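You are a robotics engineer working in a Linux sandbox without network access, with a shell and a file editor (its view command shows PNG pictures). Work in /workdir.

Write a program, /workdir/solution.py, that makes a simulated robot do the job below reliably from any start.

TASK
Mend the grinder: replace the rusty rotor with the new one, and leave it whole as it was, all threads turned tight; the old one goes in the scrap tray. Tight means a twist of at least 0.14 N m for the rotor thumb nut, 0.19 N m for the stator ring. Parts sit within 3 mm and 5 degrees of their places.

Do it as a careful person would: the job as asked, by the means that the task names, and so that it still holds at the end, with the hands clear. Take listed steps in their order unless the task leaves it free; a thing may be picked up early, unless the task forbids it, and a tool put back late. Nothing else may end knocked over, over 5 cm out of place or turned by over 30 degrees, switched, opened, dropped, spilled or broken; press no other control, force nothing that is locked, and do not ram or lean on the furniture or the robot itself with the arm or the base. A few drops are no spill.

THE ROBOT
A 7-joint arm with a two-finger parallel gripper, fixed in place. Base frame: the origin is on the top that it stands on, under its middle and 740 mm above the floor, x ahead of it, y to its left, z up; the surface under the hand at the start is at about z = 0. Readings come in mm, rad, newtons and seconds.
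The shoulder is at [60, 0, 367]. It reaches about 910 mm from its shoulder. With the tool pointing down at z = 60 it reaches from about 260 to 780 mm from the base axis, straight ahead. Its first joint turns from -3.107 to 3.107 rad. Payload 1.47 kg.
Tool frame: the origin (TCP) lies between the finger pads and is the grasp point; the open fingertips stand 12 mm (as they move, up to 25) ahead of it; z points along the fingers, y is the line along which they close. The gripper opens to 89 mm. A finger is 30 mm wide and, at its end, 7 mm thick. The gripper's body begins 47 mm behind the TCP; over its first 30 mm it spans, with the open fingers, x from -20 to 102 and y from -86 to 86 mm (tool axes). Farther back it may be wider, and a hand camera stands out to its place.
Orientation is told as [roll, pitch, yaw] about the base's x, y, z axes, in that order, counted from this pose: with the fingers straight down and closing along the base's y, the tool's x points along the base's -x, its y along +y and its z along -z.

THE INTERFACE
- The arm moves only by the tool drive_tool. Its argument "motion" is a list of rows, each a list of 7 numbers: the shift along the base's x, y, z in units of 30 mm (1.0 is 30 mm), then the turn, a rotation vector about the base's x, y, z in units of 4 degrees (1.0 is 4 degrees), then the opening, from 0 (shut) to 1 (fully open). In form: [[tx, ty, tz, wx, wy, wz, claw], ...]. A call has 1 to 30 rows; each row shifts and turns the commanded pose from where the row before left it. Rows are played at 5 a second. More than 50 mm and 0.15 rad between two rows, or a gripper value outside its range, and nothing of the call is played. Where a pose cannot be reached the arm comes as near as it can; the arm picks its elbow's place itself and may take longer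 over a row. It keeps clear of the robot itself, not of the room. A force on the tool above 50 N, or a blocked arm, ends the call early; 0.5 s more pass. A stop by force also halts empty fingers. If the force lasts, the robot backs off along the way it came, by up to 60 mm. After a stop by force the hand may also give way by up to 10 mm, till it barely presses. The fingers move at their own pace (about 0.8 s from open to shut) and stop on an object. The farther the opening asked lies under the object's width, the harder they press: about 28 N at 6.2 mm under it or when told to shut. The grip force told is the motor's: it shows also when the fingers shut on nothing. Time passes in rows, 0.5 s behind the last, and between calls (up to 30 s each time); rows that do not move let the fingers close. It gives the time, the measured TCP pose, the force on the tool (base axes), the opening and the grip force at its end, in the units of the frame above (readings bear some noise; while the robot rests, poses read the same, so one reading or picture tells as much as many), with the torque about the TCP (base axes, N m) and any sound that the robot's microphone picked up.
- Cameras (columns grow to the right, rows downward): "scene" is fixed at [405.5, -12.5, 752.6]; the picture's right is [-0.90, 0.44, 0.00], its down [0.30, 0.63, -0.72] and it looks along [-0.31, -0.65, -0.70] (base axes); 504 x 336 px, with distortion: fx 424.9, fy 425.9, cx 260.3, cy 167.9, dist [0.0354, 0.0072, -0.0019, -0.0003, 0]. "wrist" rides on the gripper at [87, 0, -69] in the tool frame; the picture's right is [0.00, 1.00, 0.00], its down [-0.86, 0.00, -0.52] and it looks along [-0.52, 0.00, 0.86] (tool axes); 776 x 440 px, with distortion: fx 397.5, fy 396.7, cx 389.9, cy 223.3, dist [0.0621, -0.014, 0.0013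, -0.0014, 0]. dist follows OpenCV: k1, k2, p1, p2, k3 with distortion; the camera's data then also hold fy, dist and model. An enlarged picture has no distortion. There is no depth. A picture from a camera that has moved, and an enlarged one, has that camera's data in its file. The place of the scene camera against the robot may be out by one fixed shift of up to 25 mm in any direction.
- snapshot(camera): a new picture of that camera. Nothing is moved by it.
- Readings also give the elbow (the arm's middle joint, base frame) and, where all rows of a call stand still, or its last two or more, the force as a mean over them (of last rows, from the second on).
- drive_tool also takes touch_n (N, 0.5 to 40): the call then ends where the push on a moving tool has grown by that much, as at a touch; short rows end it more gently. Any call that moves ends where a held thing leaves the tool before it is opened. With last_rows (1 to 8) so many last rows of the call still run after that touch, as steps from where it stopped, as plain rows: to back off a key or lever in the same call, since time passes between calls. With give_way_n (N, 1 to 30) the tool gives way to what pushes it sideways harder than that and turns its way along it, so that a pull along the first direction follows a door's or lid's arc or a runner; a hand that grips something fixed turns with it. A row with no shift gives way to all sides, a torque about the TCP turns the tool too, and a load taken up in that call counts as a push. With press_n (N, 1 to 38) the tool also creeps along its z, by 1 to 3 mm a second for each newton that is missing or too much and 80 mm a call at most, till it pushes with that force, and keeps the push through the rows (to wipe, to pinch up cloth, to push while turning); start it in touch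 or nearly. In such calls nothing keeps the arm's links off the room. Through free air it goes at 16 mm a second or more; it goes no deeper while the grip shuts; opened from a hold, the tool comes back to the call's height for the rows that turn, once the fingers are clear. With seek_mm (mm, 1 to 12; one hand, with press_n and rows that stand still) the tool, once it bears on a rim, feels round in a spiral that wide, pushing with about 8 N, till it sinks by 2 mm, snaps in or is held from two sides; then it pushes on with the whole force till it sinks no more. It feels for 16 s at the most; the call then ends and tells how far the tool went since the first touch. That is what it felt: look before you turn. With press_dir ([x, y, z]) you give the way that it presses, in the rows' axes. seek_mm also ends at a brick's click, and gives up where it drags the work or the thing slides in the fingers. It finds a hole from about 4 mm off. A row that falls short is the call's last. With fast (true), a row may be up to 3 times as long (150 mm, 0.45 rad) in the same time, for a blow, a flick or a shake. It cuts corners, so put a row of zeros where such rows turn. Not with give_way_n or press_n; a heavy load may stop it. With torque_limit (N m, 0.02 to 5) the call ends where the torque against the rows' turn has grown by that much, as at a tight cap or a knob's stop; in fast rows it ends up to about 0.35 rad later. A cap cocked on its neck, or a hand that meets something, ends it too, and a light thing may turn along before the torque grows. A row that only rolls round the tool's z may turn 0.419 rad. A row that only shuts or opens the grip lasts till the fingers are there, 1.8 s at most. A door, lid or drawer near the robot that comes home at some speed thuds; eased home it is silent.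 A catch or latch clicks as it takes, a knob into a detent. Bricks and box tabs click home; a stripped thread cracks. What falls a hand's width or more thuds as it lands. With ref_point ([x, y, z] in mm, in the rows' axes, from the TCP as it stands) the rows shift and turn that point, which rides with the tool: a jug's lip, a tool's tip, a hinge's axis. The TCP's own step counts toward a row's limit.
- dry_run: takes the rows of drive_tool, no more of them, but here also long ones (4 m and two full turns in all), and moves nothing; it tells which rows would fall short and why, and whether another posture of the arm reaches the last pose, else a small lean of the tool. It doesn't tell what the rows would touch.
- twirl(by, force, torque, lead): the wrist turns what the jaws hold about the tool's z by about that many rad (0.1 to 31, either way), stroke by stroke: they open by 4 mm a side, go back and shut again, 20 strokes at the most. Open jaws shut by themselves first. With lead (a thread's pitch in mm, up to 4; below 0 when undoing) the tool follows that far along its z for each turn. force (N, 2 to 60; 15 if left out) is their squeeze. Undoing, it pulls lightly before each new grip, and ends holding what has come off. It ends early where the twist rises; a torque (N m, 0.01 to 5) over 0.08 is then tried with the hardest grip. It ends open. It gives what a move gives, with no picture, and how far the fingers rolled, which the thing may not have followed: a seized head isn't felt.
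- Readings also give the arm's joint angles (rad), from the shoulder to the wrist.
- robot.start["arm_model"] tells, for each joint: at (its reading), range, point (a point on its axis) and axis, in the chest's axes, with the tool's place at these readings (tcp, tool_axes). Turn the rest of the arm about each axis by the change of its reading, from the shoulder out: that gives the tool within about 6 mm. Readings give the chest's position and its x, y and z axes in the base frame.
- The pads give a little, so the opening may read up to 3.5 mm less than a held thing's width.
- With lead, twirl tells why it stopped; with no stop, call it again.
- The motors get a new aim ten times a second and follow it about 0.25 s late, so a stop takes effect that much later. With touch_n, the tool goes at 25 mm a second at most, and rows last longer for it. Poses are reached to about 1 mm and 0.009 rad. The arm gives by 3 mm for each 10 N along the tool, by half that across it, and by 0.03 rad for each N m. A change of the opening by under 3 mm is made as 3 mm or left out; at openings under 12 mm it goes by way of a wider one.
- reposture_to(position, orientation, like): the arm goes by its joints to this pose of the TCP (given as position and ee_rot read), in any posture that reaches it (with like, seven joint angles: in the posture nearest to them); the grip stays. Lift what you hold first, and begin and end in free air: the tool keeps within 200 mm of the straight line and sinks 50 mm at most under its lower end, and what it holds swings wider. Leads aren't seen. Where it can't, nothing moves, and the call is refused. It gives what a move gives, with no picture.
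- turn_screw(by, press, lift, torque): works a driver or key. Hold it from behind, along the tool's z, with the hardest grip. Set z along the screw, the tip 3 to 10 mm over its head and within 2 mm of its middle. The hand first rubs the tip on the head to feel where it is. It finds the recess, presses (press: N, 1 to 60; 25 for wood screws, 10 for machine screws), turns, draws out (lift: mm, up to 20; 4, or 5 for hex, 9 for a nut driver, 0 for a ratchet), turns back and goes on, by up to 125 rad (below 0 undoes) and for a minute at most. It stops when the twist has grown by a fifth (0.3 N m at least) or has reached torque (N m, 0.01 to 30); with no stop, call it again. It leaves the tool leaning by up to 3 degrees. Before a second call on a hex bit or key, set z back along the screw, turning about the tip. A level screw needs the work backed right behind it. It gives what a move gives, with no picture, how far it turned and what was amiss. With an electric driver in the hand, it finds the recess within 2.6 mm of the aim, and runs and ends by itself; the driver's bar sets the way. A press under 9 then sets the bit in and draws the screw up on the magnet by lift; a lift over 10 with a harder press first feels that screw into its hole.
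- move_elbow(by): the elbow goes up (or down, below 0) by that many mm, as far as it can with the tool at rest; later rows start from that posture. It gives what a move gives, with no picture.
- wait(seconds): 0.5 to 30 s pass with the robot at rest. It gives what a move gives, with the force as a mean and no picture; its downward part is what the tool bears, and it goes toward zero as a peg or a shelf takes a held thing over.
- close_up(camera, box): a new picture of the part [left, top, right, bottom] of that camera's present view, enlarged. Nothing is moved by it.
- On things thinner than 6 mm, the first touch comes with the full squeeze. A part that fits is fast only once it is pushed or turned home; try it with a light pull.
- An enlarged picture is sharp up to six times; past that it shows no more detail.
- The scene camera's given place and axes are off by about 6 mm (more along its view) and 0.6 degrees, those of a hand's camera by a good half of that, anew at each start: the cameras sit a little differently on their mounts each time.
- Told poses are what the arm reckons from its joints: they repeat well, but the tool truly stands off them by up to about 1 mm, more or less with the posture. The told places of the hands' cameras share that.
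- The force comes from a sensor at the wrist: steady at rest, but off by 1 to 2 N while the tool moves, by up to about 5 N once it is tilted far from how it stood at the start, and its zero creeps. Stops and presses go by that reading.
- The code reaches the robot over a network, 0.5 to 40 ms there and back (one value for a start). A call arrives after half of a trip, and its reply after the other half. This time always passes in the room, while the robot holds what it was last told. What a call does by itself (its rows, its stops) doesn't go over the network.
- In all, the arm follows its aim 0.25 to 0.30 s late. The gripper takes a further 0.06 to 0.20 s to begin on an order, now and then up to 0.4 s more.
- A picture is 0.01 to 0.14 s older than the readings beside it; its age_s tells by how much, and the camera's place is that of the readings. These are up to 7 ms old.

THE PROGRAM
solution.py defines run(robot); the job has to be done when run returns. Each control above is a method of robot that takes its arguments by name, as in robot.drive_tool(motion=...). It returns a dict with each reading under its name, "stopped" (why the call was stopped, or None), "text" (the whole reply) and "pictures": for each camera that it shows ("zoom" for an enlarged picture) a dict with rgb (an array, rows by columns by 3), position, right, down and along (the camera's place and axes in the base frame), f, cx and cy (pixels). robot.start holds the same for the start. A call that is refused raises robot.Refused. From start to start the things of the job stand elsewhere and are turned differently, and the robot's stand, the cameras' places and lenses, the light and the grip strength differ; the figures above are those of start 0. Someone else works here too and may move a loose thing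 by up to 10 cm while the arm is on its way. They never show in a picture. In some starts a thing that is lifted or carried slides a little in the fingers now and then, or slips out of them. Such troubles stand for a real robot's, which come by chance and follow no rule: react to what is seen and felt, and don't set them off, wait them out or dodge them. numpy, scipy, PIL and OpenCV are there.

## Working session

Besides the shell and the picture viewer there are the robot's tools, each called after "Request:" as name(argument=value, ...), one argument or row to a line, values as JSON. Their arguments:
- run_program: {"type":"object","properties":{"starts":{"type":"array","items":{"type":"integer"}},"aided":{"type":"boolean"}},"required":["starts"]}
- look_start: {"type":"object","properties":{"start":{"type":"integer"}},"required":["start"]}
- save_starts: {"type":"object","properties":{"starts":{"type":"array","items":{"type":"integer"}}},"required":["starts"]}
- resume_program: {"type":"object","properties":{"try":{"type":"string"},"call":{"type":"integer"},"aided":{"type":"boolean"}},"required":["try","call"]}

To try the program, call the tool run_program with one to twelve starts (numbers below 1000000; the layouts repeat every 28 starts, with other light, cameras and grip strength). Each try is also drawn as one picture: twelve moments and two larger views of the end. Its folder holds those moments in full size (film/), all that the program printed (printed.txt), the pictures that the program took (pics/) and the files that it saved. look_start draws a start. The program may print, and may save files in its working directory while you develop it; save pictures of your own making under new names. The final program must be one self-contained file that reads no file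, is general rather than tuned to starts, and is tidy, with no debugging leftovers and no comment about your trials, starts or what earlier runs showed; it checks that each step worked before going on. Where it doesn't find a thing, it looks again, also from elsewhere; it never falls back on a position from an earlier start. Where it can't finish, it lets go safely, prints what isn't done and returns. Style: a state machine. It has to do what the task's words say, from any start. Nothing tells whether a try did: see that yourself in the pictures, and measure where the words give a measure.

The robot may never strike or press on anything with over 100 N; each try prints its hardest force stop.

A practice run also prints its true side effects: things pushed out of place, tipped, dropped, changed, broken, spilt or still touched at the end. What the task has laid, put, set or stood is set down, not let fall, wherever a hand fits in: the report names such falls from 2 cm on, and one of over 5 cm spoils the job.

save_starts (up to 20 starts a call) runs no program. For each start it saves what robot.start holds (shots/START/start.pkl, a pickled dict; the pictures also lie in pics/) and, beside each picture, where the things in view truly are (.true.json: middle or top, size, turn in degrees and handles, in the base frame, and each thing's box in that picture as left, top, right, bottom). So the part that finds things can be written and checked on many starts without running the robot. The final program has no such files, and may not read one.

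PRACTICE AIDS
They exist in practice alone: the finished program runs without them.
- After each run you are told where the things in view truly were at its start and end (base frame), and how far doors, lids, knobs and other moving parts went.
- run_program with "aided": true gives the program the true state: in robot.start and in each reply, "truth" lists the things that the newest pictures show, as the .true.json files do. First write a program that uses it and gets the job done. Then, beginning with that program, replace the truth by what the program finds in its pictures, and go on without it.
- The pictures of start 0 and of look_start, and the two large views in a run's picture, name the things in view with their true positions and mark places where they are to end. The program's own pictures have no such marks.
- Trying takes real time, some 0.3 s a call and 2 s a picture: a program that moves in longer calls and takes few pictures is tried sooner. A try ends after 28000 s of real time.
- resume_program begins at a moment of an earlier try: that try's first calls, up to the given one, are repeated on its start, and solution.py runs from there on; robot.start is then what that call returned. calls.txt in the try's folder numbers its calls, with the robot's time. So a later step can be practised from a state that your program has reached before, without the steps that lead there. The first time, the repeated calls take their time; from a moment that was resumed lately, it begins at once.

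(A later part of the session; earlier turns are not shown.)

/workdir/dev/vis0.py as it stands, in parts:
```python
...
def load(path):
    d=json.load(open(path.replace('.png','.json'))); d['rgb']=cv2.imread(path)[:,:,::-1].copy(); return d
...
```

```bash
cd /workdir; ls; ls runs; cat dev/arm1.py; cat dev/log.py; cat dev/vis0.py; cat solution.py | tail -80
```

```text
dev
last.sh
mk.sh
mont.py
pics
runs
shots
solution.py
start0
003_start0
004_start0
005_start0
006_start0
007_start0
008_start0
009_start0
010_start0
011_start0
012_start0
013_start0
014_start1
014_start10
014_start11
014_start12
014_start2
014_start3
014_start4
014_start5
014_start6
014_start7
014_start8
014_start9
import numpy as np, cv2
from scipy.spatial.transform import Rotation
FULL=88.8
def unit(a): return np.array([np.cos(a),np.sin(a)])
def attitude(yaw,lean=0.): return Rotation.from_euler('xyz',[0,lean,yaw])
class Arm:
    def __init__(s,robot):
        s.robot=robot; s.now=robot.start; s.sh=np.array([60.,0]); s.claw=s.now['grip_width']/FULL; s.lean=0.
        s.yaw=s.bearing(s.now['position'])+np.pi-s.now['joint angles'][6]; s.sync()
    def bearing(s,p): return np.arctan2(p[1]-s.sh[1],p[0]-s.sh[0])
    def radius(s,p): return np.hypot(p[1]-s.sh[1],p[0]-s.sh[0])
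    def yaw_for(s,p,roll): return s.bearing(p)+np.pi-roll
    @property
    def pos(s): return np.array(s.now['position'],float)
    def sync(s):
        s.aim=s.pos; s.rot=Rotation.from_euler('xyz',s.now['ee_rot'])
        s.yaw+=(s.now['ee_rot'][2]-s.yaw+np.pi)%(2*np.pi)-np.pi
    def play(s,poses,**o):
        for i in range(0,len(poses),30):
            rows=[]; p0=s.aim
            for p,yaw,lean in poses[i:i+30]:
                R=attitude(yaw,lean)
                rows.append([*((p-s.aim)/30),*((R*s.rot.inv()).as_rotvec()/np.radians(4)),s.claw])
                s.aim,s.rot,s.yaw,s.lean=np.array(p,float),R,yaw,lean
            s.now=s.robot.drive_tool(motion=rows,**o)
            if s.now['stopped'] or 'out of reach' in s.now['text']:
                if "row's line" in s.now['text']:
                    u=(s.aim-p0)/np.linalg.norm(s.aim-p0); s.aim=p0+u*((s.pos-p0)@u)
                else: s.sync()
                return False
        return True
    def move(s,p,yaw=None,lean=None,step=40,rate=0.13,rest=0,**o):
        p=np.array(p,float); yaw=s.yaw if yaw is None else yaw; lean=s.lean if lean is None else lean
        n=int(max(1,np.ceil(np.linalg.norm(p-s.aim)/step),np.ceil(np.hypot(yaw-s.yaw,lean-s.lean)/rate)))
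        T=[*np.arange(1,n+1)/n]+[1]*rest
        return s.play([(s.aim+(p-s.aim)*t,s.yaw+(yaw-s.yaw)*t,s.lean+(lean-s.lean)*t) for t in T],**o)
    def swing(s,p,yaw):
        a=np.array([s.radius(s.aim),s.bearing(s.aim),s.aim[2],s.yaw]); b=np.array([s.radius(p),s.bearing(p),p[2],yaw]); d=b-a
        n=int(max(1,np.ceil(np.linalg.norm([d[0],d[1]*max(a[0],b[0]),d[2]])/45),np.ceil(abs(d[3])/0.13)))
        Q=[a+d*t for t in np.arange(1,n+1)/n]
        return s.play([(np.array([*(s.sh+q[0]*unit(q[1])),q[2]]),q[3],0.) for q in Q])
    def grip(s,w):
        s.claw=w/FULL; return s.move(s.aim)
STD=('t','position','ee_rot','force','ft_torque','grip_width','grip_force','joint angles','elbow',"joints allow a turn about the tool's z of",'chest position','chest axes','mean force')
class Log:
    def __init__(s,robot): s._r=robot; s.start=robot.start; s.Refused=robot.Refused; s.n=0; s.T={}; s.note(robot.start); s.last=robot.start
    def note(s,r):
        for t in r.get('truth',[]): s.T[t['name']]=t
    def __getattr__(s,name):
        def f(**kw):
            r=getattr(s._r,name)(**kw); s.n+=1; old=dict(s.T); s.note(r)
            if 'position' in r:
                s.last=r
                extra=' | '.join(l for l in r['text'].split('\n') if l.split(':')[0] not in STD).replace("; the commanded pose now lies on the row's line, as far along as the tool got",'').replace('the force on the tool changed by as much as was asked','touch').replace('; the commanded pose is now the measured one',';M')
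                print('#%d %s%s t%.0f'%(s.n,name[:5],len(kw.get('motion',[])) or '',r['t']),r['position'],r['ee_rot'],'F',r.get('mean force',r['force']),'Tz',r['ft_torque'][2],'j7 %.1f'%r['joint angles'][6],'w',r['grip_width'],round(r['grip_force']),extra)
            else: print('#%d %s'%(s.n,name),kw.get('camera',''),r['text'][:90] if name=='dry_run' else '')
            for k,t in s.T.items():
                if 'centre' in t and k in old and (t['centre'],t['tilt'])!=(old[k]['centre'],old[k]['tilt']):
                    print('      ~',k,t['centre'],'tilt',t['tilt'],'yaw',t['yaw'],'rel',np.round(np.array(t['centre'])-s.last['position'],1).tolist())
            return r
        return f
import numpy as np, cv2, json
from scipy.spatial.transform import Rotation as Rot
def load(path):
    d=json.load(open(path.replace('.png','.json'))); d['rgb']=cv2.imread(path)[:,:,::-1].copy(); return d
class View:
    def __init__(s,pic,fix=np.zeros(6)):
        s.rgb=pic['rgb']; R=np.array([pic['right'],pic['down'],pic['along']],float).T
        s.C=np.array(pic['position'],float)+R@fix[:3]; s.R=R@Rot.from_rotvec(fix[3:]).as_matrix()
        s.K=np.array([[pic['f'],0,pic['cx']],[0,pic.get('fy',pic['f']),pic['cy']],[0,0,1.]]); s.D=np.array(pic.get('dist',[0]*5),float)
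    def px(s,P):
        q=(np.asarray(P,float)-s.C)@s.R; x=q[...,0]/q[...,2]; y=q[...,1]/q[...,2]; r2=x*x+y*y; k1,k2,p1,p2,k3=s.D
        g=1+k1*r2+k2*r2*r2+k3*r2**3
        return np.stack([s.K[0,0]*(x*g+2*p1*x*y+p2*(r2+2*x*x))+s.K[0,2],s.K[1,1]*(y*g+p1*(r2+2*y*y)+2*p2*x*y)+s.K[1,2]],-1)
    def sample(s,P):
        uv=s.px(P).astype(np.float32); return cv2.remap(s.rgb,uv[...,0],uv[...,1],cv2.INTER_CUBIC)
    def ortho(s,c,z,half,res):
        g=np.arange(-half,half+1e-6,res); X,Y=np.meshgrid(g,g,indexing='ij')
        return s.sample(np.stack([c[0]+X,c[1]+Y,0*X+z],-1))
    def yaw_for(s,p,roll): return s.bearing(p)+np.pi-roll
    @property
    def pos(s): return np.array(s.now['position'],float)
    def sync(s):
        s.aim=s.pos; s.rot=Rotation.from_euler('xyz',s.now['ee_rot'])
        s.yaw+=(s.now['ee_rot'][2]-s.yaw+np.pi)%(2*np.pi)-np.pi
    def play(s,poses,**o):
        for i in range(0,len(poses),30):
            rows=[]; p0=s.aim
            for p,yaw,lean in poses[i:i+30]:
                R=attitude(yaw,lean)
                rows.append([*((p-s.aim)/30),*((R*s.rot.inv()).as_rotvec()/np.radians(4)),s.claw])
                s.aim,s.rot,s.yaw,s.lean=np.array(p,float),R,yaw,lean
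            s.now=s.robot.drive_tool(motion=rows,**o)
            if s.now['stopped'] or 'out of reach' in s.now['text']:
                if "row's line" in s.now['text']:
                    u=(s.aim-p0)/np.linalg.norm(s.aim-p0); s.aim=p0+u*((s.pos-p0)@u)
                else: s.sync()
                return False
        return True
    def move(s,p,yaw=None,lean=None,step=40,rate=0.13,rest=0,**o):
        p=np.array(p,float); yaw=s.yaw if yaw is None else yaw; lean=s.lean if lean is None else lean
        n=int(max(1,np.ceil(np.linalg.norm(p-s.aim)/step),np.ceil(np.hypot(yaw-s.yaw,lean-s.lean)/rate)))
        T=[*np.arange(1,n+1)/n]+[1]*rest
        return s.play([(s.aim+(p-s.aim)*t,s.yaw+(yaw-s.yaw)*t,s.lean+(lean-s.lean)*t) for t in T],**o)
    def swing(s,p,yaw):
        a=np.array([s.radius(s.aim),s.bearing(s.aim),s.aim[2],s.yaw]); b=np.array([s.radius(p),s.bearing(p),p[2],yaw]); d=b-a
        n=int(max(1,np.ceil(np.linalg.norm([d[0],d[1]*max(a[0],b[0]),d[2]])/45),np.ceil(abs(d[3])/0.13)))
        Q=[a+d*t for t in np.arange(1,n+1)/n]
        return s.play([(np.array([*(s.sh+q[0]*unit(q[1])),q[2]]),q[3],0.) for q in Q])
    def grip(s,w):
        s.claw=w/FULL; return s.move(s.aim)
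STD=('t','position','ee_rot','force','ft_torque','grip_width','grip_force','joint angles','elbow',"joints allow a turn about the tool's z of",'chest position','chest axes','mean force')
class Log:
    def __init__(s,robot): s._r=robot; s.start=robot.start; s.Refused=robot.Refused; s.n=0; s.T={}; s.note(robot.start); s.last=robot.start
    def note(s,r):
        for t in r.get('truth',[]): s.T[t['name']]=t
    def __getattr__(s,name):
        def f(**kw):
            r=getattr(s._r,name)(**kw); s.n+=1; old=dict(s.T); s.note(r)
            if 'position' in r:
                s.last=r
                extra=' | '.join(l for l in r['text'].split('\n') if l.split(':')[0] not in STD).replace("; the commanded pose now lies on the row's line, as far along as the tool got",'').replace('the force on the tool changed by as much as was asked','touch').replace('; the commanded pose is now the measured one',';M')
                print('#%d %s%s t%.0f'%(s.n,name[:5],len(kw.get('motion',[])) or '',r['t']),r['position'],r['ee_rot'],'F',r.get('mean force',r['force']),'Tz',r['ft_torque'][2],'j7 %.1f'%r['joint angles'][6],'w',r['grip_width'],round(r['grip_force']),extra)
            else: print('#%d %s'%(s.n,name),kw.get('camera',''),r['text'][:90] if name=='dry_run' else '')
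            for k,t in s.T.items():
                if 'centre' in t and k in old and (t['centre'],t['tilt'])!=(old[k]['centre'],old[k]['tilt']):
                    print('      ~',k,t['centre'],'tilt',t['tilt'],'yaw',t['yaw'],'rel',np.round(np.array(t['centre'])-s.last['position'],1).tolist())
            return r
        return f
def run(robot):
    robot=Log(robot); a=Arm(robot); T=robot.T
    G=np.array(T['hopper lid']['centre'][:2]); yw=np.radians(T['hopper lid']['yaw']); U,V=unit(yw),unit(yw+np.pi/2)
    def snap(): return robot.snapshot(camera='wrist')
    a.move([*a.aim[:2],max(a.aim[2],350)])
    for roll,z,fw,sd in [(2.4,340,0,0),(0.8,215,0,0),(-0.8,290,35,50),(-2.4,215,0,0),(0,240,30,-50)]:
        yaw=a.yaw_for(G,roll); p=G+fw*unit(yaw)+sd*unit(yaw+np.pi/2)
        if a.radius(p)>680: p=G
        a.swing([*p,z],yaw); a.move(a.aim); snap()
    def carry(name,zg,w,dest,zd,high):
        p=np.array(T[name]['centre'][:2]); a.claw=w/FULL
        a.move([*a.aim[:2],max(a.aim[2],220)])
        a.swing([*p,220],a.yaw_for(p,0)); a.move([*p,zg+95],rest=1); snap()
        p=np.array(T[name]['centre'][:2])
        if not a.move([*p,zg+25]) or not a.move([*p,zg],step=10,touch_n=5): return False
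        a.grip(0); snap()
        ok=a.move([*p,zg+30],step=8) and a.move([*p,high]) and a.move([*dest,high],a.yaw_for(dest,0)) and a.move([*dest,zd+25],rest=1)
        snap()
        if not ok or a.now['grip_width']<5:
            robot.wait(seconds=2); a.move([*a.aim[:2],max(a.aim[2],230)]); snap(); robot.snapshot(camera='scene'); return False
        a.move([*dest,zd-5],step=2,touch_n=3); a.grip(w); a.move([*dest,zd+95]); return True
    spots=[G+U*u+V*v for u,v in [(-150,-45),(-150,100),(140,-45),(140,60),(230,-45),(230,60),(-150,30)]]
    N=np.array(T['new rotor']['centre'][:2]) if 'new rotor' in T else G
    spots=[p for p in spots if 320<a.radius(p)<690 and np.linalg.norm(p-N)>110]
    spots=[spots[0]]+[p for p in spots[1:] if np.linalg.norm(p-spots[0])>110]
    print(spots)
    carry('hopper lid',188,40,spots[0],45,215) and len(spots)>1 and carry('grinder hopper',158,80,spots[1],58,190) and carry('grinder hopper',58,80,G,158,190) and carry('hopper lid',45,40,G,188,215)
    N=np.array(T['new rotor']['centre'][:2])
    if a.radius(N)<690:
        a.move([*a.aim[:2],230]); a.swing([*N,230],a.yaw_for(N,0)); a.move([*N,140],rest=1); snap()
```

```bash
cd /workdir; cat runs/014_start1/printed.txt | cut -c1-260; ls runs/014_start1/pics; cat runs/014_start1/pics/$(ls runs/014_start1/pics | grep json | head -1); cat shots/1/pics/000_scene.true.json; nproc; free -g
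```

```text
#1 drive1 t1 [243.0, -450.8, 375.1] [-0.002, 0.0, 0.0] F [0.0, 0.1, 0.0] Tz 0.0 j7 2.0 w 88.8 0 
#2 drive3 t2 [330.3, -525.2, 339.8] [0.003, 0.0, -0.356] F [-0.1, 0.3, -0.2] Tz 0.01 j7 2.4 w 88.8 0 
#3 drive1 t3 [330.0, -524.7, 339.7] [0.001, -0.004, -0.356] F [-0.09, 0.23, 0.03] Tz 0.0 j7 2.4 w 88.8 0 
#4 snapshot wrist 
#5 drive13 t6 [329.4, -524.9, 214.8] [-0.002, -0.002, 1.246] F [-0.7, 0.4, -0.2] Tz 0.0 j7 0.9 w 88.8 0 
#6 drive1 t7 [330.6, -525.1, 215.4] [0.002, -0.002, 1.244] F [-0.18, 0.19, 0.24] Tz -0.01 j7 0.9 w 88.8 0 
#7 snapshot wrist 
#8 drive13 t10 [281.8, -562.6, 290.5] [0.0, 0.002, 2.842] F [-0.1, 0.4, -0.5] Tz -0.01 j7 -0.7 w 88.8 0 
#9 drive1 t11 [282.2, -562.4, 290.7] [0.0, 0.002, 2.84] F [-0.02, 0.14, -0.07] Tz 0.0 j7 -0.7 w 88.8 0 
#10 snapshot wrist 
#11 drive13 t14 [330.4, -525.0, 214.9] [-0.004, 0.0, -1.836] F [-0.1, 0.2, 0.1] Tz 0.0 j7 -2.1 w 88.8 0 
#12 drive1 t15 [330.0, -524.8, 215.2] [-0.004, -0.002, -1.838] F [-0.1, 0.16, 0.25] Tz 0.0 j7 -2.1 w 88.8 0 
#13 snapshot wrist 
#14 drive19 t19 [360.6, -475.9, 239.6] [-0.002, 0.001, 2.047] F [-0.2, 0.2, 0.0] Tz 0.0 j7 0.2 w 88.8 0 
#15 drive1 t20 [360.7, -475.8, 239.7] [-0.002, 0.001, 2.045] F [-0.31, 0.15, 0.13] Tz 0.0 j7 0.2 w 88.8 0 
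#16 snapshot wrist 
[array([ 375., -295.])]
#17 drive1 t21 [360.7, -475.8, 239.7] [-0.002, 0.001, 2.045] F [-0.35, 0.13, 0.17] Tz 0.0 j7 0.2 w 40.1 0 
#18 drive2 t22 [329.9, -526.1, 219.9] [0.0, -0.002, 2.044] F [-0.3, 0.3, 0.1] Tz 0.0 j7 0.1 w 40.1 0 
#19 drive3 t24 [330.2, -524.7, 283.1] [0.0, 0.0, 2.046] F [-0.1, 0.1, 0.0] Tz 0.0 j7 0.1 w 40.1 0 
#20 snapshot wrist 
#21 drive2 t24 [330.4, -526.0, 213.3] [0.002, 0.0, 2.046] F [-0.1, -0.1, 0.5] Tz 0.0 j7 0.1 w 40.1 0 
#22 drive3 t26 [330.6, -524.9, 187.6] [0.002, 0.0, 2.046] F [-0.2, 0.1, -0.1] Tz 0.0 j7 0.1 w 40.1 0 
#23 drive1 t27 [330.2, -525.7, 188.6] [0.002, 0.0, 2.046] F [-0.37, 0.15, 0.21] Tz 0.0 j7 0.1 w 18.0 28 
#24 snapshot wrist 
#25 drive4 t29 [330.3, -525.1, 218.2] [0.0, -0.002, 2.046] F [-0.1, 0.2, 0.0] Tz 0.0 j7 0.1 w 18.0 28 
      ~ hopper lid [331.0, -524.0, 195.0] tilt 0 yaw 90.0 rel [0.7, 1.1, -23.2]
#26 drive1 t29 [330.4, -525.6, 215.1] [0.002, 0.0, 2.046] F [-0.1, 0.1, 0.1] Tz 0.0 j7 0.1 w 18.0 28 
      ~ hopper lid [331.0, -525.0, 192.0] tilt 0 yaw 90.0 rel [0.6, 0.6, -23.1]
#27 drive6 t32 [374.9, -296.0, 215.0] [0.001, 0.002, 2.388] F [-0.3, 0.4, 0.0] Tz 0.0 j7 0.0 w 18.0 28 
      ~ hopper lid [375.0, -295.0, 192.0] tilt 0 yaw 110.0 rel [0.1, 1.0, -23.0]
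#28 drive5 t34 [375.0, -295.9, 70.1] [0.002, 0.002, 2.386] F [-0.3, 0.2, 0.0] Tz 0.0 j7 0.3 w 18.0 28 
      ~ hopper lid [375.0, -295.0, 47.0] tilt 0 yaw 109.0 rel [0.0, 0.9, -23.1]
#29 snapshot wrist 
#30 drive15 t37 [374.7, -296.2, 45.2] [0.002, 0.002, 2.386] F [0.2, 0.1, 0.4] Tz 0.0 j7 0.4 w 18.0 28 stopped in row 14: touch
      ~ hopper lid [375.0, -295.0, 22.0] tilt 0 yaw 109.0 rel [0.3, 1.2, -23.2]
#31 drive1 t38 [375.7, -296.1, 45.2] [0.002, 0.002, 2.386] F [-0.06, 0.17, 0.06] Tz -0.01 j7 0.4 w 39.6 0 
#32 drive3 t39 [375.5, -295.3, 139.9] [0.002, 0.002, 2.386] F [0.0, 0.6, -0.1] Tz -0.01 j7 0.2 w 39.6 0 
#33 drive3 t40 [375.0, -296.0, 230.6] [0.002, 0.002, 2.386] F [0.1, 0.1, -0.2] Tz 0.0 j7 0.0 w 39.6 0 
#34 drive4 t43 [329.2, -418.7, 229.9] [0.002, 0.0, 2.14] F [0.0, 0.2, -0.1] Tz 0.0 j7 0.1 w 39.6 0 
#35 drive4 t45 [328.5, -420.2, 140.1] [0.002, -0.002, 2.14] F [-0.1, 0.4, 0.1] Tz -0.01 j7 0.2 w 39.6 0 
#36 snapshot wrist 
000_scene.json
000_scene.png
000_wrist.json
000_wrist.png
004_wrist.json
004_wrist.png
008_wrist.json
008_wrist.png
011_wrist.json
011_wrist.png
015_wrist.json
015_wrist.png
019_wrist.json
019_wrist.png
023_wrist.json
023_wrist.png
028_wrist.json
028_wrist.png
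034_wrist.json
034_wrist.png
043_wrist.json
043_wrist.png
{"position": [521.6, 98.8, 666.5], "right": [-0.9488, 0.3159, 0.0], "down": [0.1772, 0.5323, -0.8278], "along": [-0.2615, -0.7854, -0.561], "f": 447.7, "cx": 260.3, "cy": 167.9, "fy": 448.8, "dist": [0.0354, 0.0072, -0.0019, -0.0003, 0], "model": "radial", "age_s": 0.041}{"time_s": 0.0, "things": [{"name": "new rotor", "centre": [328.0, -419.0, 21.0], "size": [40.0, 40.0, 24.0], "yaw": 126.0, "tilt": 0, "foot_top_z": [9.0, 33.0], "box": [259, 279, 281, 303]}, {"name": "grinder hopper", "centre": [330.0, -525.0, 134.0], "size": [58.0, 58.0, 50.0], "yaw": 90.0, "tilt": 0, "foot_top_z": [109.0, 159.0], "box": [233, 199, 265, 223]}, {"name": "hopper lid", "centre": [330.0, -525.0, 165.0], "size": [59.0, 59.0, 26.0], "yaw": 90.0, "tilt": 0, "foot_top_z": [152.0, 178.0], "box": [233, 187, 265, 207]}, {"name": "stator ring", "centre": [330.0, -525.0, 89.0], "size": [58.0, 58.0, 60.0], "yaw": 90.0, "tilt": 0, "foot_top_z": [59.0, 119.0], "box": [234, 214, 265, 247]}, {"name": "scrap", "top": [305.0, -795.0, 13.0], "size": [104.0, 104.0], "yaw": 90.0}, {"name": "colloid grinder", "centre": [273.0, -532.0, 56.0], "size": [140.0, 236.0, 95.0], "yaw": 90.0, "tilt": 0, "foot_top_z": [9.0, 104.0], "box": [215, 200, 340, 285]}, {"name": "grinder leaflet", "centre": [5.0, -473.0, 133.0], "size": [420.0, 193.0, 265.0], "yaw": 95.0, "tilt": 0, "foot_top_z": [0.0, 265.0], "box": [313, 81, 522, 333]}, {"name": "grinder kit board", "centre": [285.0, -525.0, 5.0], "size": [760.0, 280.0, 9.0], "yaw": 90.0, "tilt": 0, "foot_top_z": [0.0, 9.0], "box": [170, 148, 405, 339]}]}2
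               total        used        free      shared  buff/cache   available
Mem:               3           0           3           0           0           3
Swap:              0           0           0
```

View /workdir/start0/pics/000_scene.png

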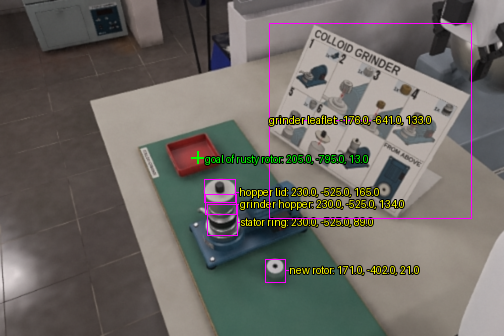

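```bash
cd /workdir; cat mont.py; python3 mont.py pics/m.png 3 640 runs/014_start1/pics/0{04,08,11,15,19,23,28,34,43}_wrist.png; python3 mont.py pics/m2.png 5 400 $(for i in $(seq 0 27); do echo shots/$i/pics/000_scene.png; done)
```

```text
import sys,cv2,numpy as np
# usage: mont.py out ncols width files...
out,n,w=sys.argv[1],int(sys.argv[2]),int(sys.argv[3]); fs=sys.argv[4:]
ims=[]
for f in fs:
    im=cv2.imread(f); h=int(im.shape[0]*w/im.shape[1]); im=cv2.resize(im,(w,h),interpolation=cv2.INTER_CUBIC if w>im.shape[1] else cv2.INTER_AREA)
    cv2.putText(im,'/'.join(f.split('/')[-3:]).replace('pics/','')[-28:],(3,14),0,0.45,(0,255,255),1); ims.append(im)
H=max(i.shape[0] for i in ims); ims=[np.pad(i,((0,H-i.shape[0]),(0,0),(0,0))) for i in ims]
while len(ims)%n: ims.append(np.zeros_like(ims[0]))
cv2.imwrite(out,np.vstack([np.hstack(ims[i:i+n]) for i in range(0,len(ims),n)]))
```

View /workdir/pics/m.png

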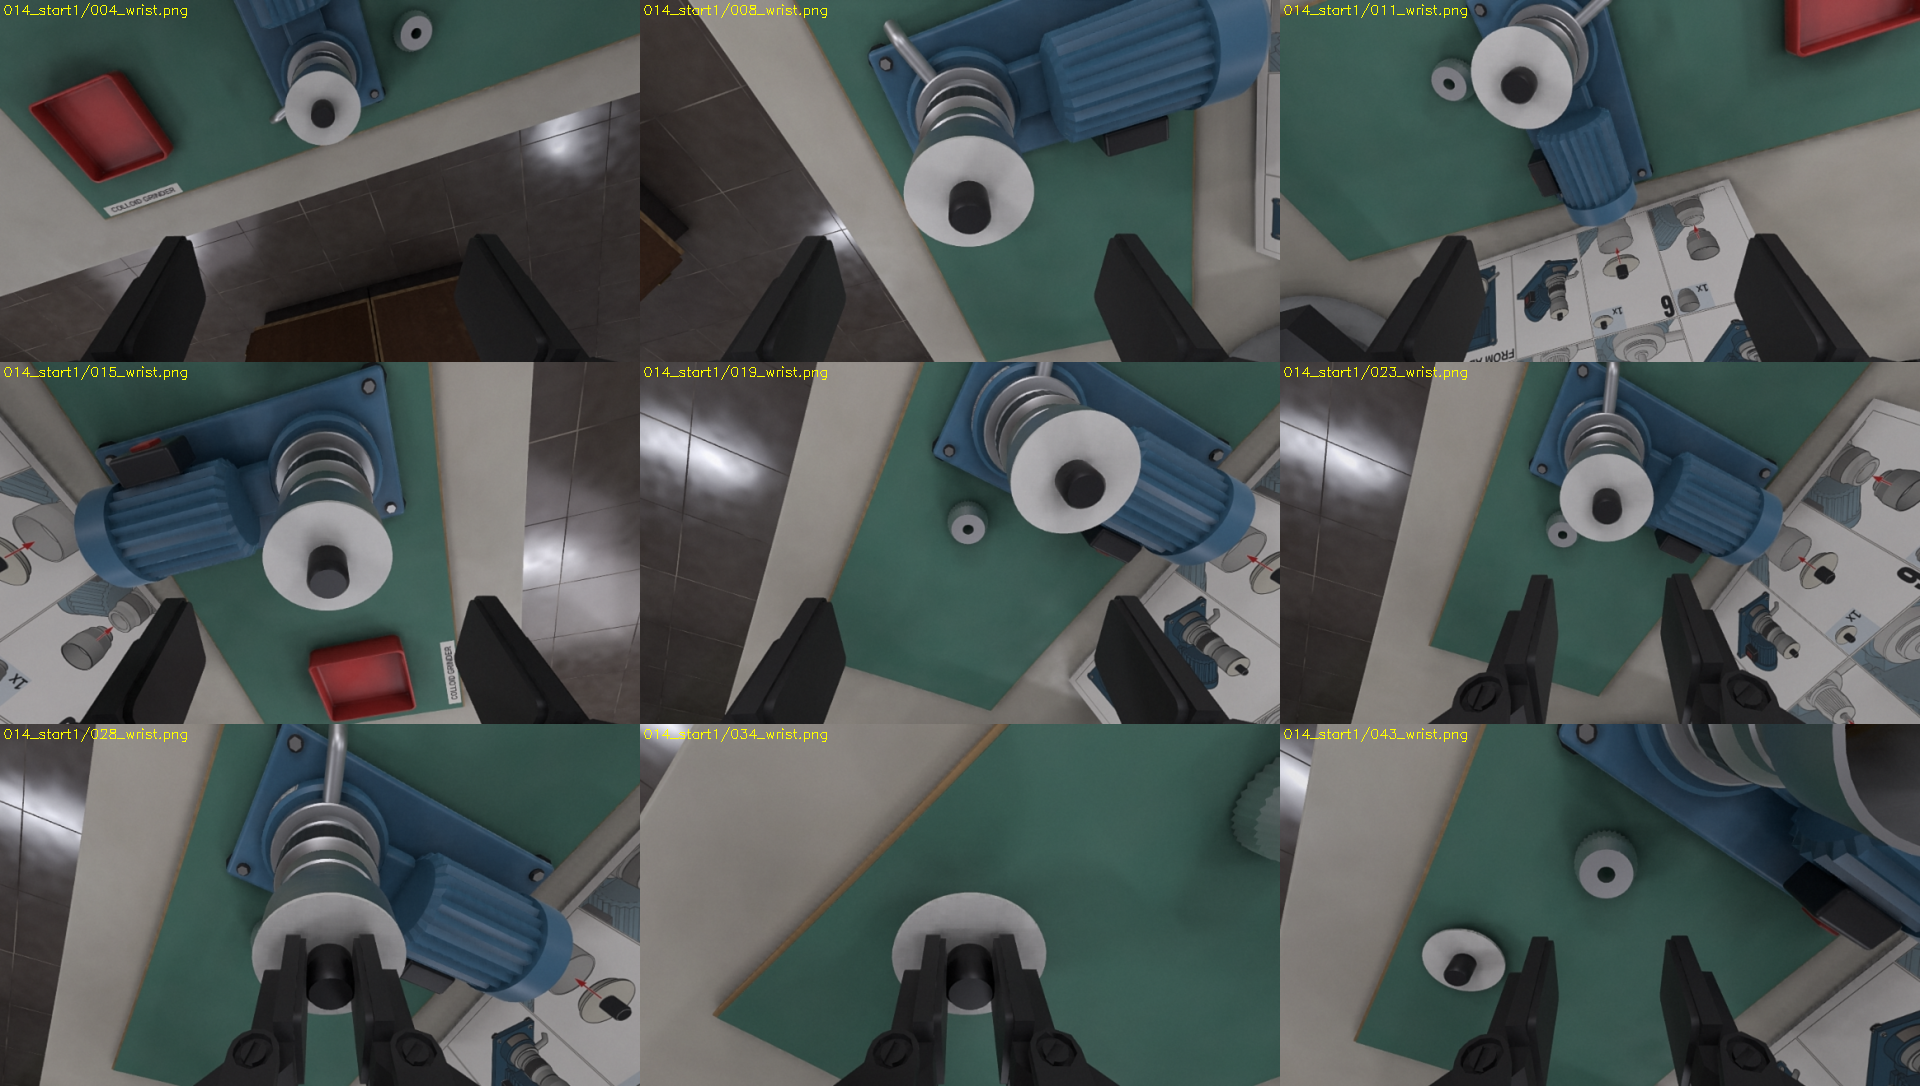

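View /workdir/pics/m2.png

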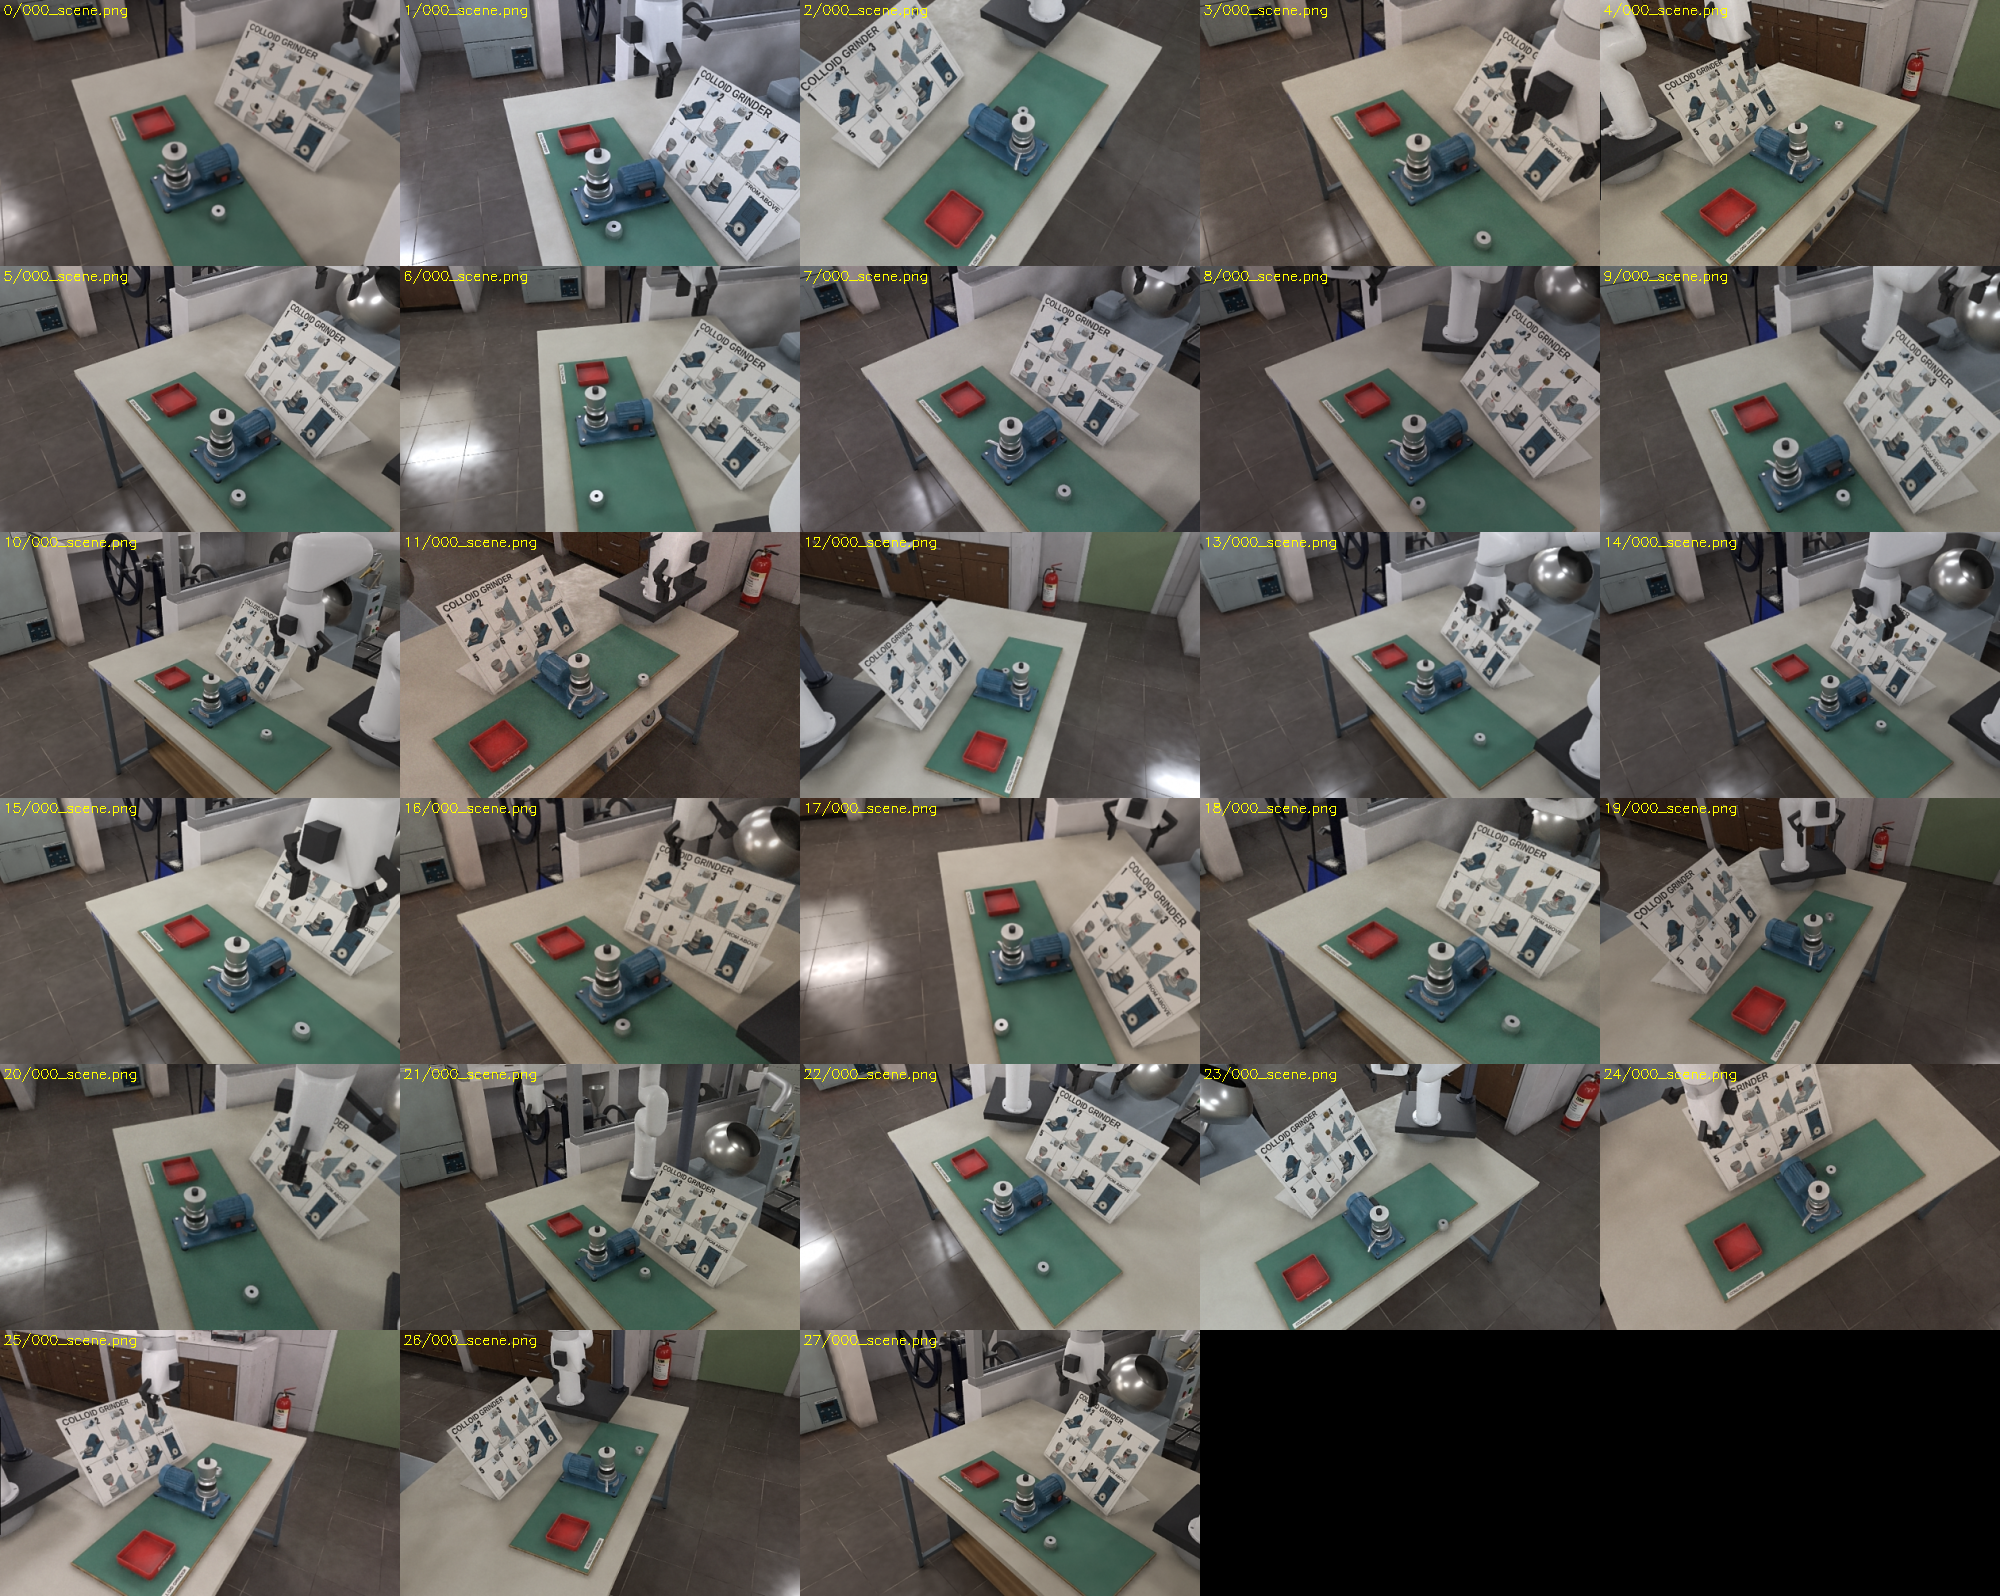

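```bash
cd /workdir; cat > dev/lay.py <<'E'
import json,pickle,numpy as np
def layout(n):
    T={}
    for c in('scene','wrist'):
        for t in json.load(open(f'shots/{n}/pics/000_{c}.true.json'))['things']: T[t['name']]=t
    return T
if __name__=='__main__':
  for n in range(28):
    T=layout(n); s=pickle.load(open(f'shots/{n}/start.pkl','rb'))
    G=np.array(T['hopper lid']['centre'][:2]); y=np.radians(T['colloid grinder']['yaw']); M=np.array([[np.cos(y),np.sin(y)],[-np.sin(y),np.cos(y)]])
    uv=lambda p:np.round(M@(np.array(p[:2])-G)).astype(int).tolist()
    r=lambda p:int(np.hypot(p[0]-60,p[1]))
    N=T.get('new rotor',{}).get('centre')
    L=T['grinder leaflet']
    print(n,'G',G.astype(int).tolist(),'r',r(G),'az',int(np.degrees(np.arctan2(G[1],G[0]-60))),'sh',uv([60,0]),'N',N and (uv(N),r(N)),'tray',uv(T['scrap']['top']),r(T['scrap']['top']),'leaf',uv(L['centre']),int(L['yaw']-np.degrees(y)),'tcp',np.round(s['position']).astype(int).tolist(),'j7 %.1f'%s['joint angles'][6], 'rot',s['ee_rot'], s['pictures']['wrist']['rgb'].shape[:2], s['pictures']['wrist']['f'])
E
python3 dev/lay.py
```

```text
Traceback (most recent call last):
  File "/workdir/dev/lay.py", line 10, in <module>
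    G=np.array(T['hopper lid']['centre'][:2]); y=np.radians(T['colloid grinder']['yaw']); M=np.array([[np.cos(y),np.sin(y)],[-np.sin(y),np.cos(y)]])
                                                            ~^^^^^^^^^^^^^^^^^^^
KeyError: 'colloid grinder'
```

```bash
cd /workdir; python3 - <<'E'
import sys; sys.path.insert(0,'dev')
from lay import *
for n in range(28): print(n,list(layout(n)))
E
```

```text
0 ['new rotor', 'grinder hopper', 'hopper lid', 'stator ring', 'scrap', 'grinder leaflet']
1 ['new rotor', 'grinder hopper', 'hopper lid', 'stator ring', 'scrap', 'colloid grinder', 'grinder leaflet', 'grinder kit board']
2 ['new rotor', 'grinder hopper', 'hopper lid', 'stator ring', 'scrap']
3 ['new rotor', 'grinder hopper', 'hopper lid', 'stator ring', 'scrap']
4 ['new rotor', 'grinder hopper', 'hopper lid', 'stator ring', 'scrap', 'colloid grinder', 'scrap tray', 'grinder kit board', 'grinder leaflet']
5 ['new rotor', 'grinder hopper', 'hopper lid', 'stator ring', 'scrap', 'grinder leaflet']
6 ['new rotor', 'grinder hopper', 'hopper lid', 'stator ring', 'scrap', 'grinder leaflet', 'colloid grinder']
7 ['new rotor', 'grinder hopper', 'hopper lid', 'stator ring', 'scrap', 'grinder leaflet']
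8 ['new rotor', 'grinder hopper', 'hopper lid', 'stator ring', 'scrap', 'scrap tray', 'colloid grinder']
9 ['new rotor', 'grinder hopper', 'hopper lid', 'stator ring', 'scrap', 'grinder leaflet']
10 ['new rotor', 'grinder hopper', 'hopper lid', 'stator ring', 'scrap']
11 ['new rotor', 'grinder hopper', 'hopper lid', 'stator ring', 'scrap', 'colloid grinder']
12 ['new rotor', 'grinder hopper', 'hopper lid', 'stator ring', 'scrap', 'grinder leaflet']
13 ['new rotor', 'grinder hopper', 'hopper lid', 'stator ring', 'scrap', 'colloid grinder', 'grinder kit board', 'grinder leaflet']
14 ['new rotor', 'grinder hopper', 'hopper lid', 'stator ring', 'scrap', 'colloid grinder', 'grinder kit board']
15 ['new rotor', 'grinder hopper', 'hopper lid', 'stator ring', 'scrap']
16 ['new rotor', 'grinder hopper', 'hopper lid', 'stator ring', 'scrap', 'grinder leaflet', 'colloid grinder', 'grinder kit board']
17 ['new rotor', 'grinder hopper', 'hopper lid', 'stator ring', 'scrap', 'grinder leaflet', 'colloid grinder', 'grinder kit board']
18 ['new rotor', 'grinder hopper', 'hopper lid', 'stator ring', 'scrap', 'colloid grinder', 'grinder kit board']
19 ['new rotor', 'grinder hopper', 'hopper lid', 'stator ring', 'scrap', 'colloid grinder', 'grinder kit board']
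20 ['new rotor', 'grinder hopper', 'hopper lid', 'stator ring', 'scrap', 'colloid grinder']
21 ['new rotor', 'grinder hopper', 'hopper lid', 'stator ring', 'scrap', 'scrap tray']
22 ['new rotor', 'grinder hopper', 'hopper lid', 'stator ring', 'scrap', 'grinder leaflet', 'colloid grinder']
23 ['new rotor', 'grinder hopper', 'hopper lid', 'stator ring', 'scrap', 'grinder leaflet', 'colloid grinder']
24 ['new rotor', 'grinder hopper', 'hopper lid', 'stator ring', 'scrap', 'grinder leaflet', 'colloid grinder', 'scrap tray', 'grinder kit board']
25 ['new rotor', 'grinder hopper', 'hopper lid', 'stator ring', 'scrap', 'colloid grinder', 'grinder kit board', 'grinder leaflet', 'scrap tray']
26 ['new rotor', 'grinder hopper', 'hopper lid', 'stator ring', 'scrap', 'colloid grinder', 'grinder kit board', 'grinder leaflet']
27 ['new rotor', 'grinder hopper', 'hopper lid', 'stator ring', 'scrap', 'colloid grinder', 'grinder leaflet', 'grinder kit board']
```

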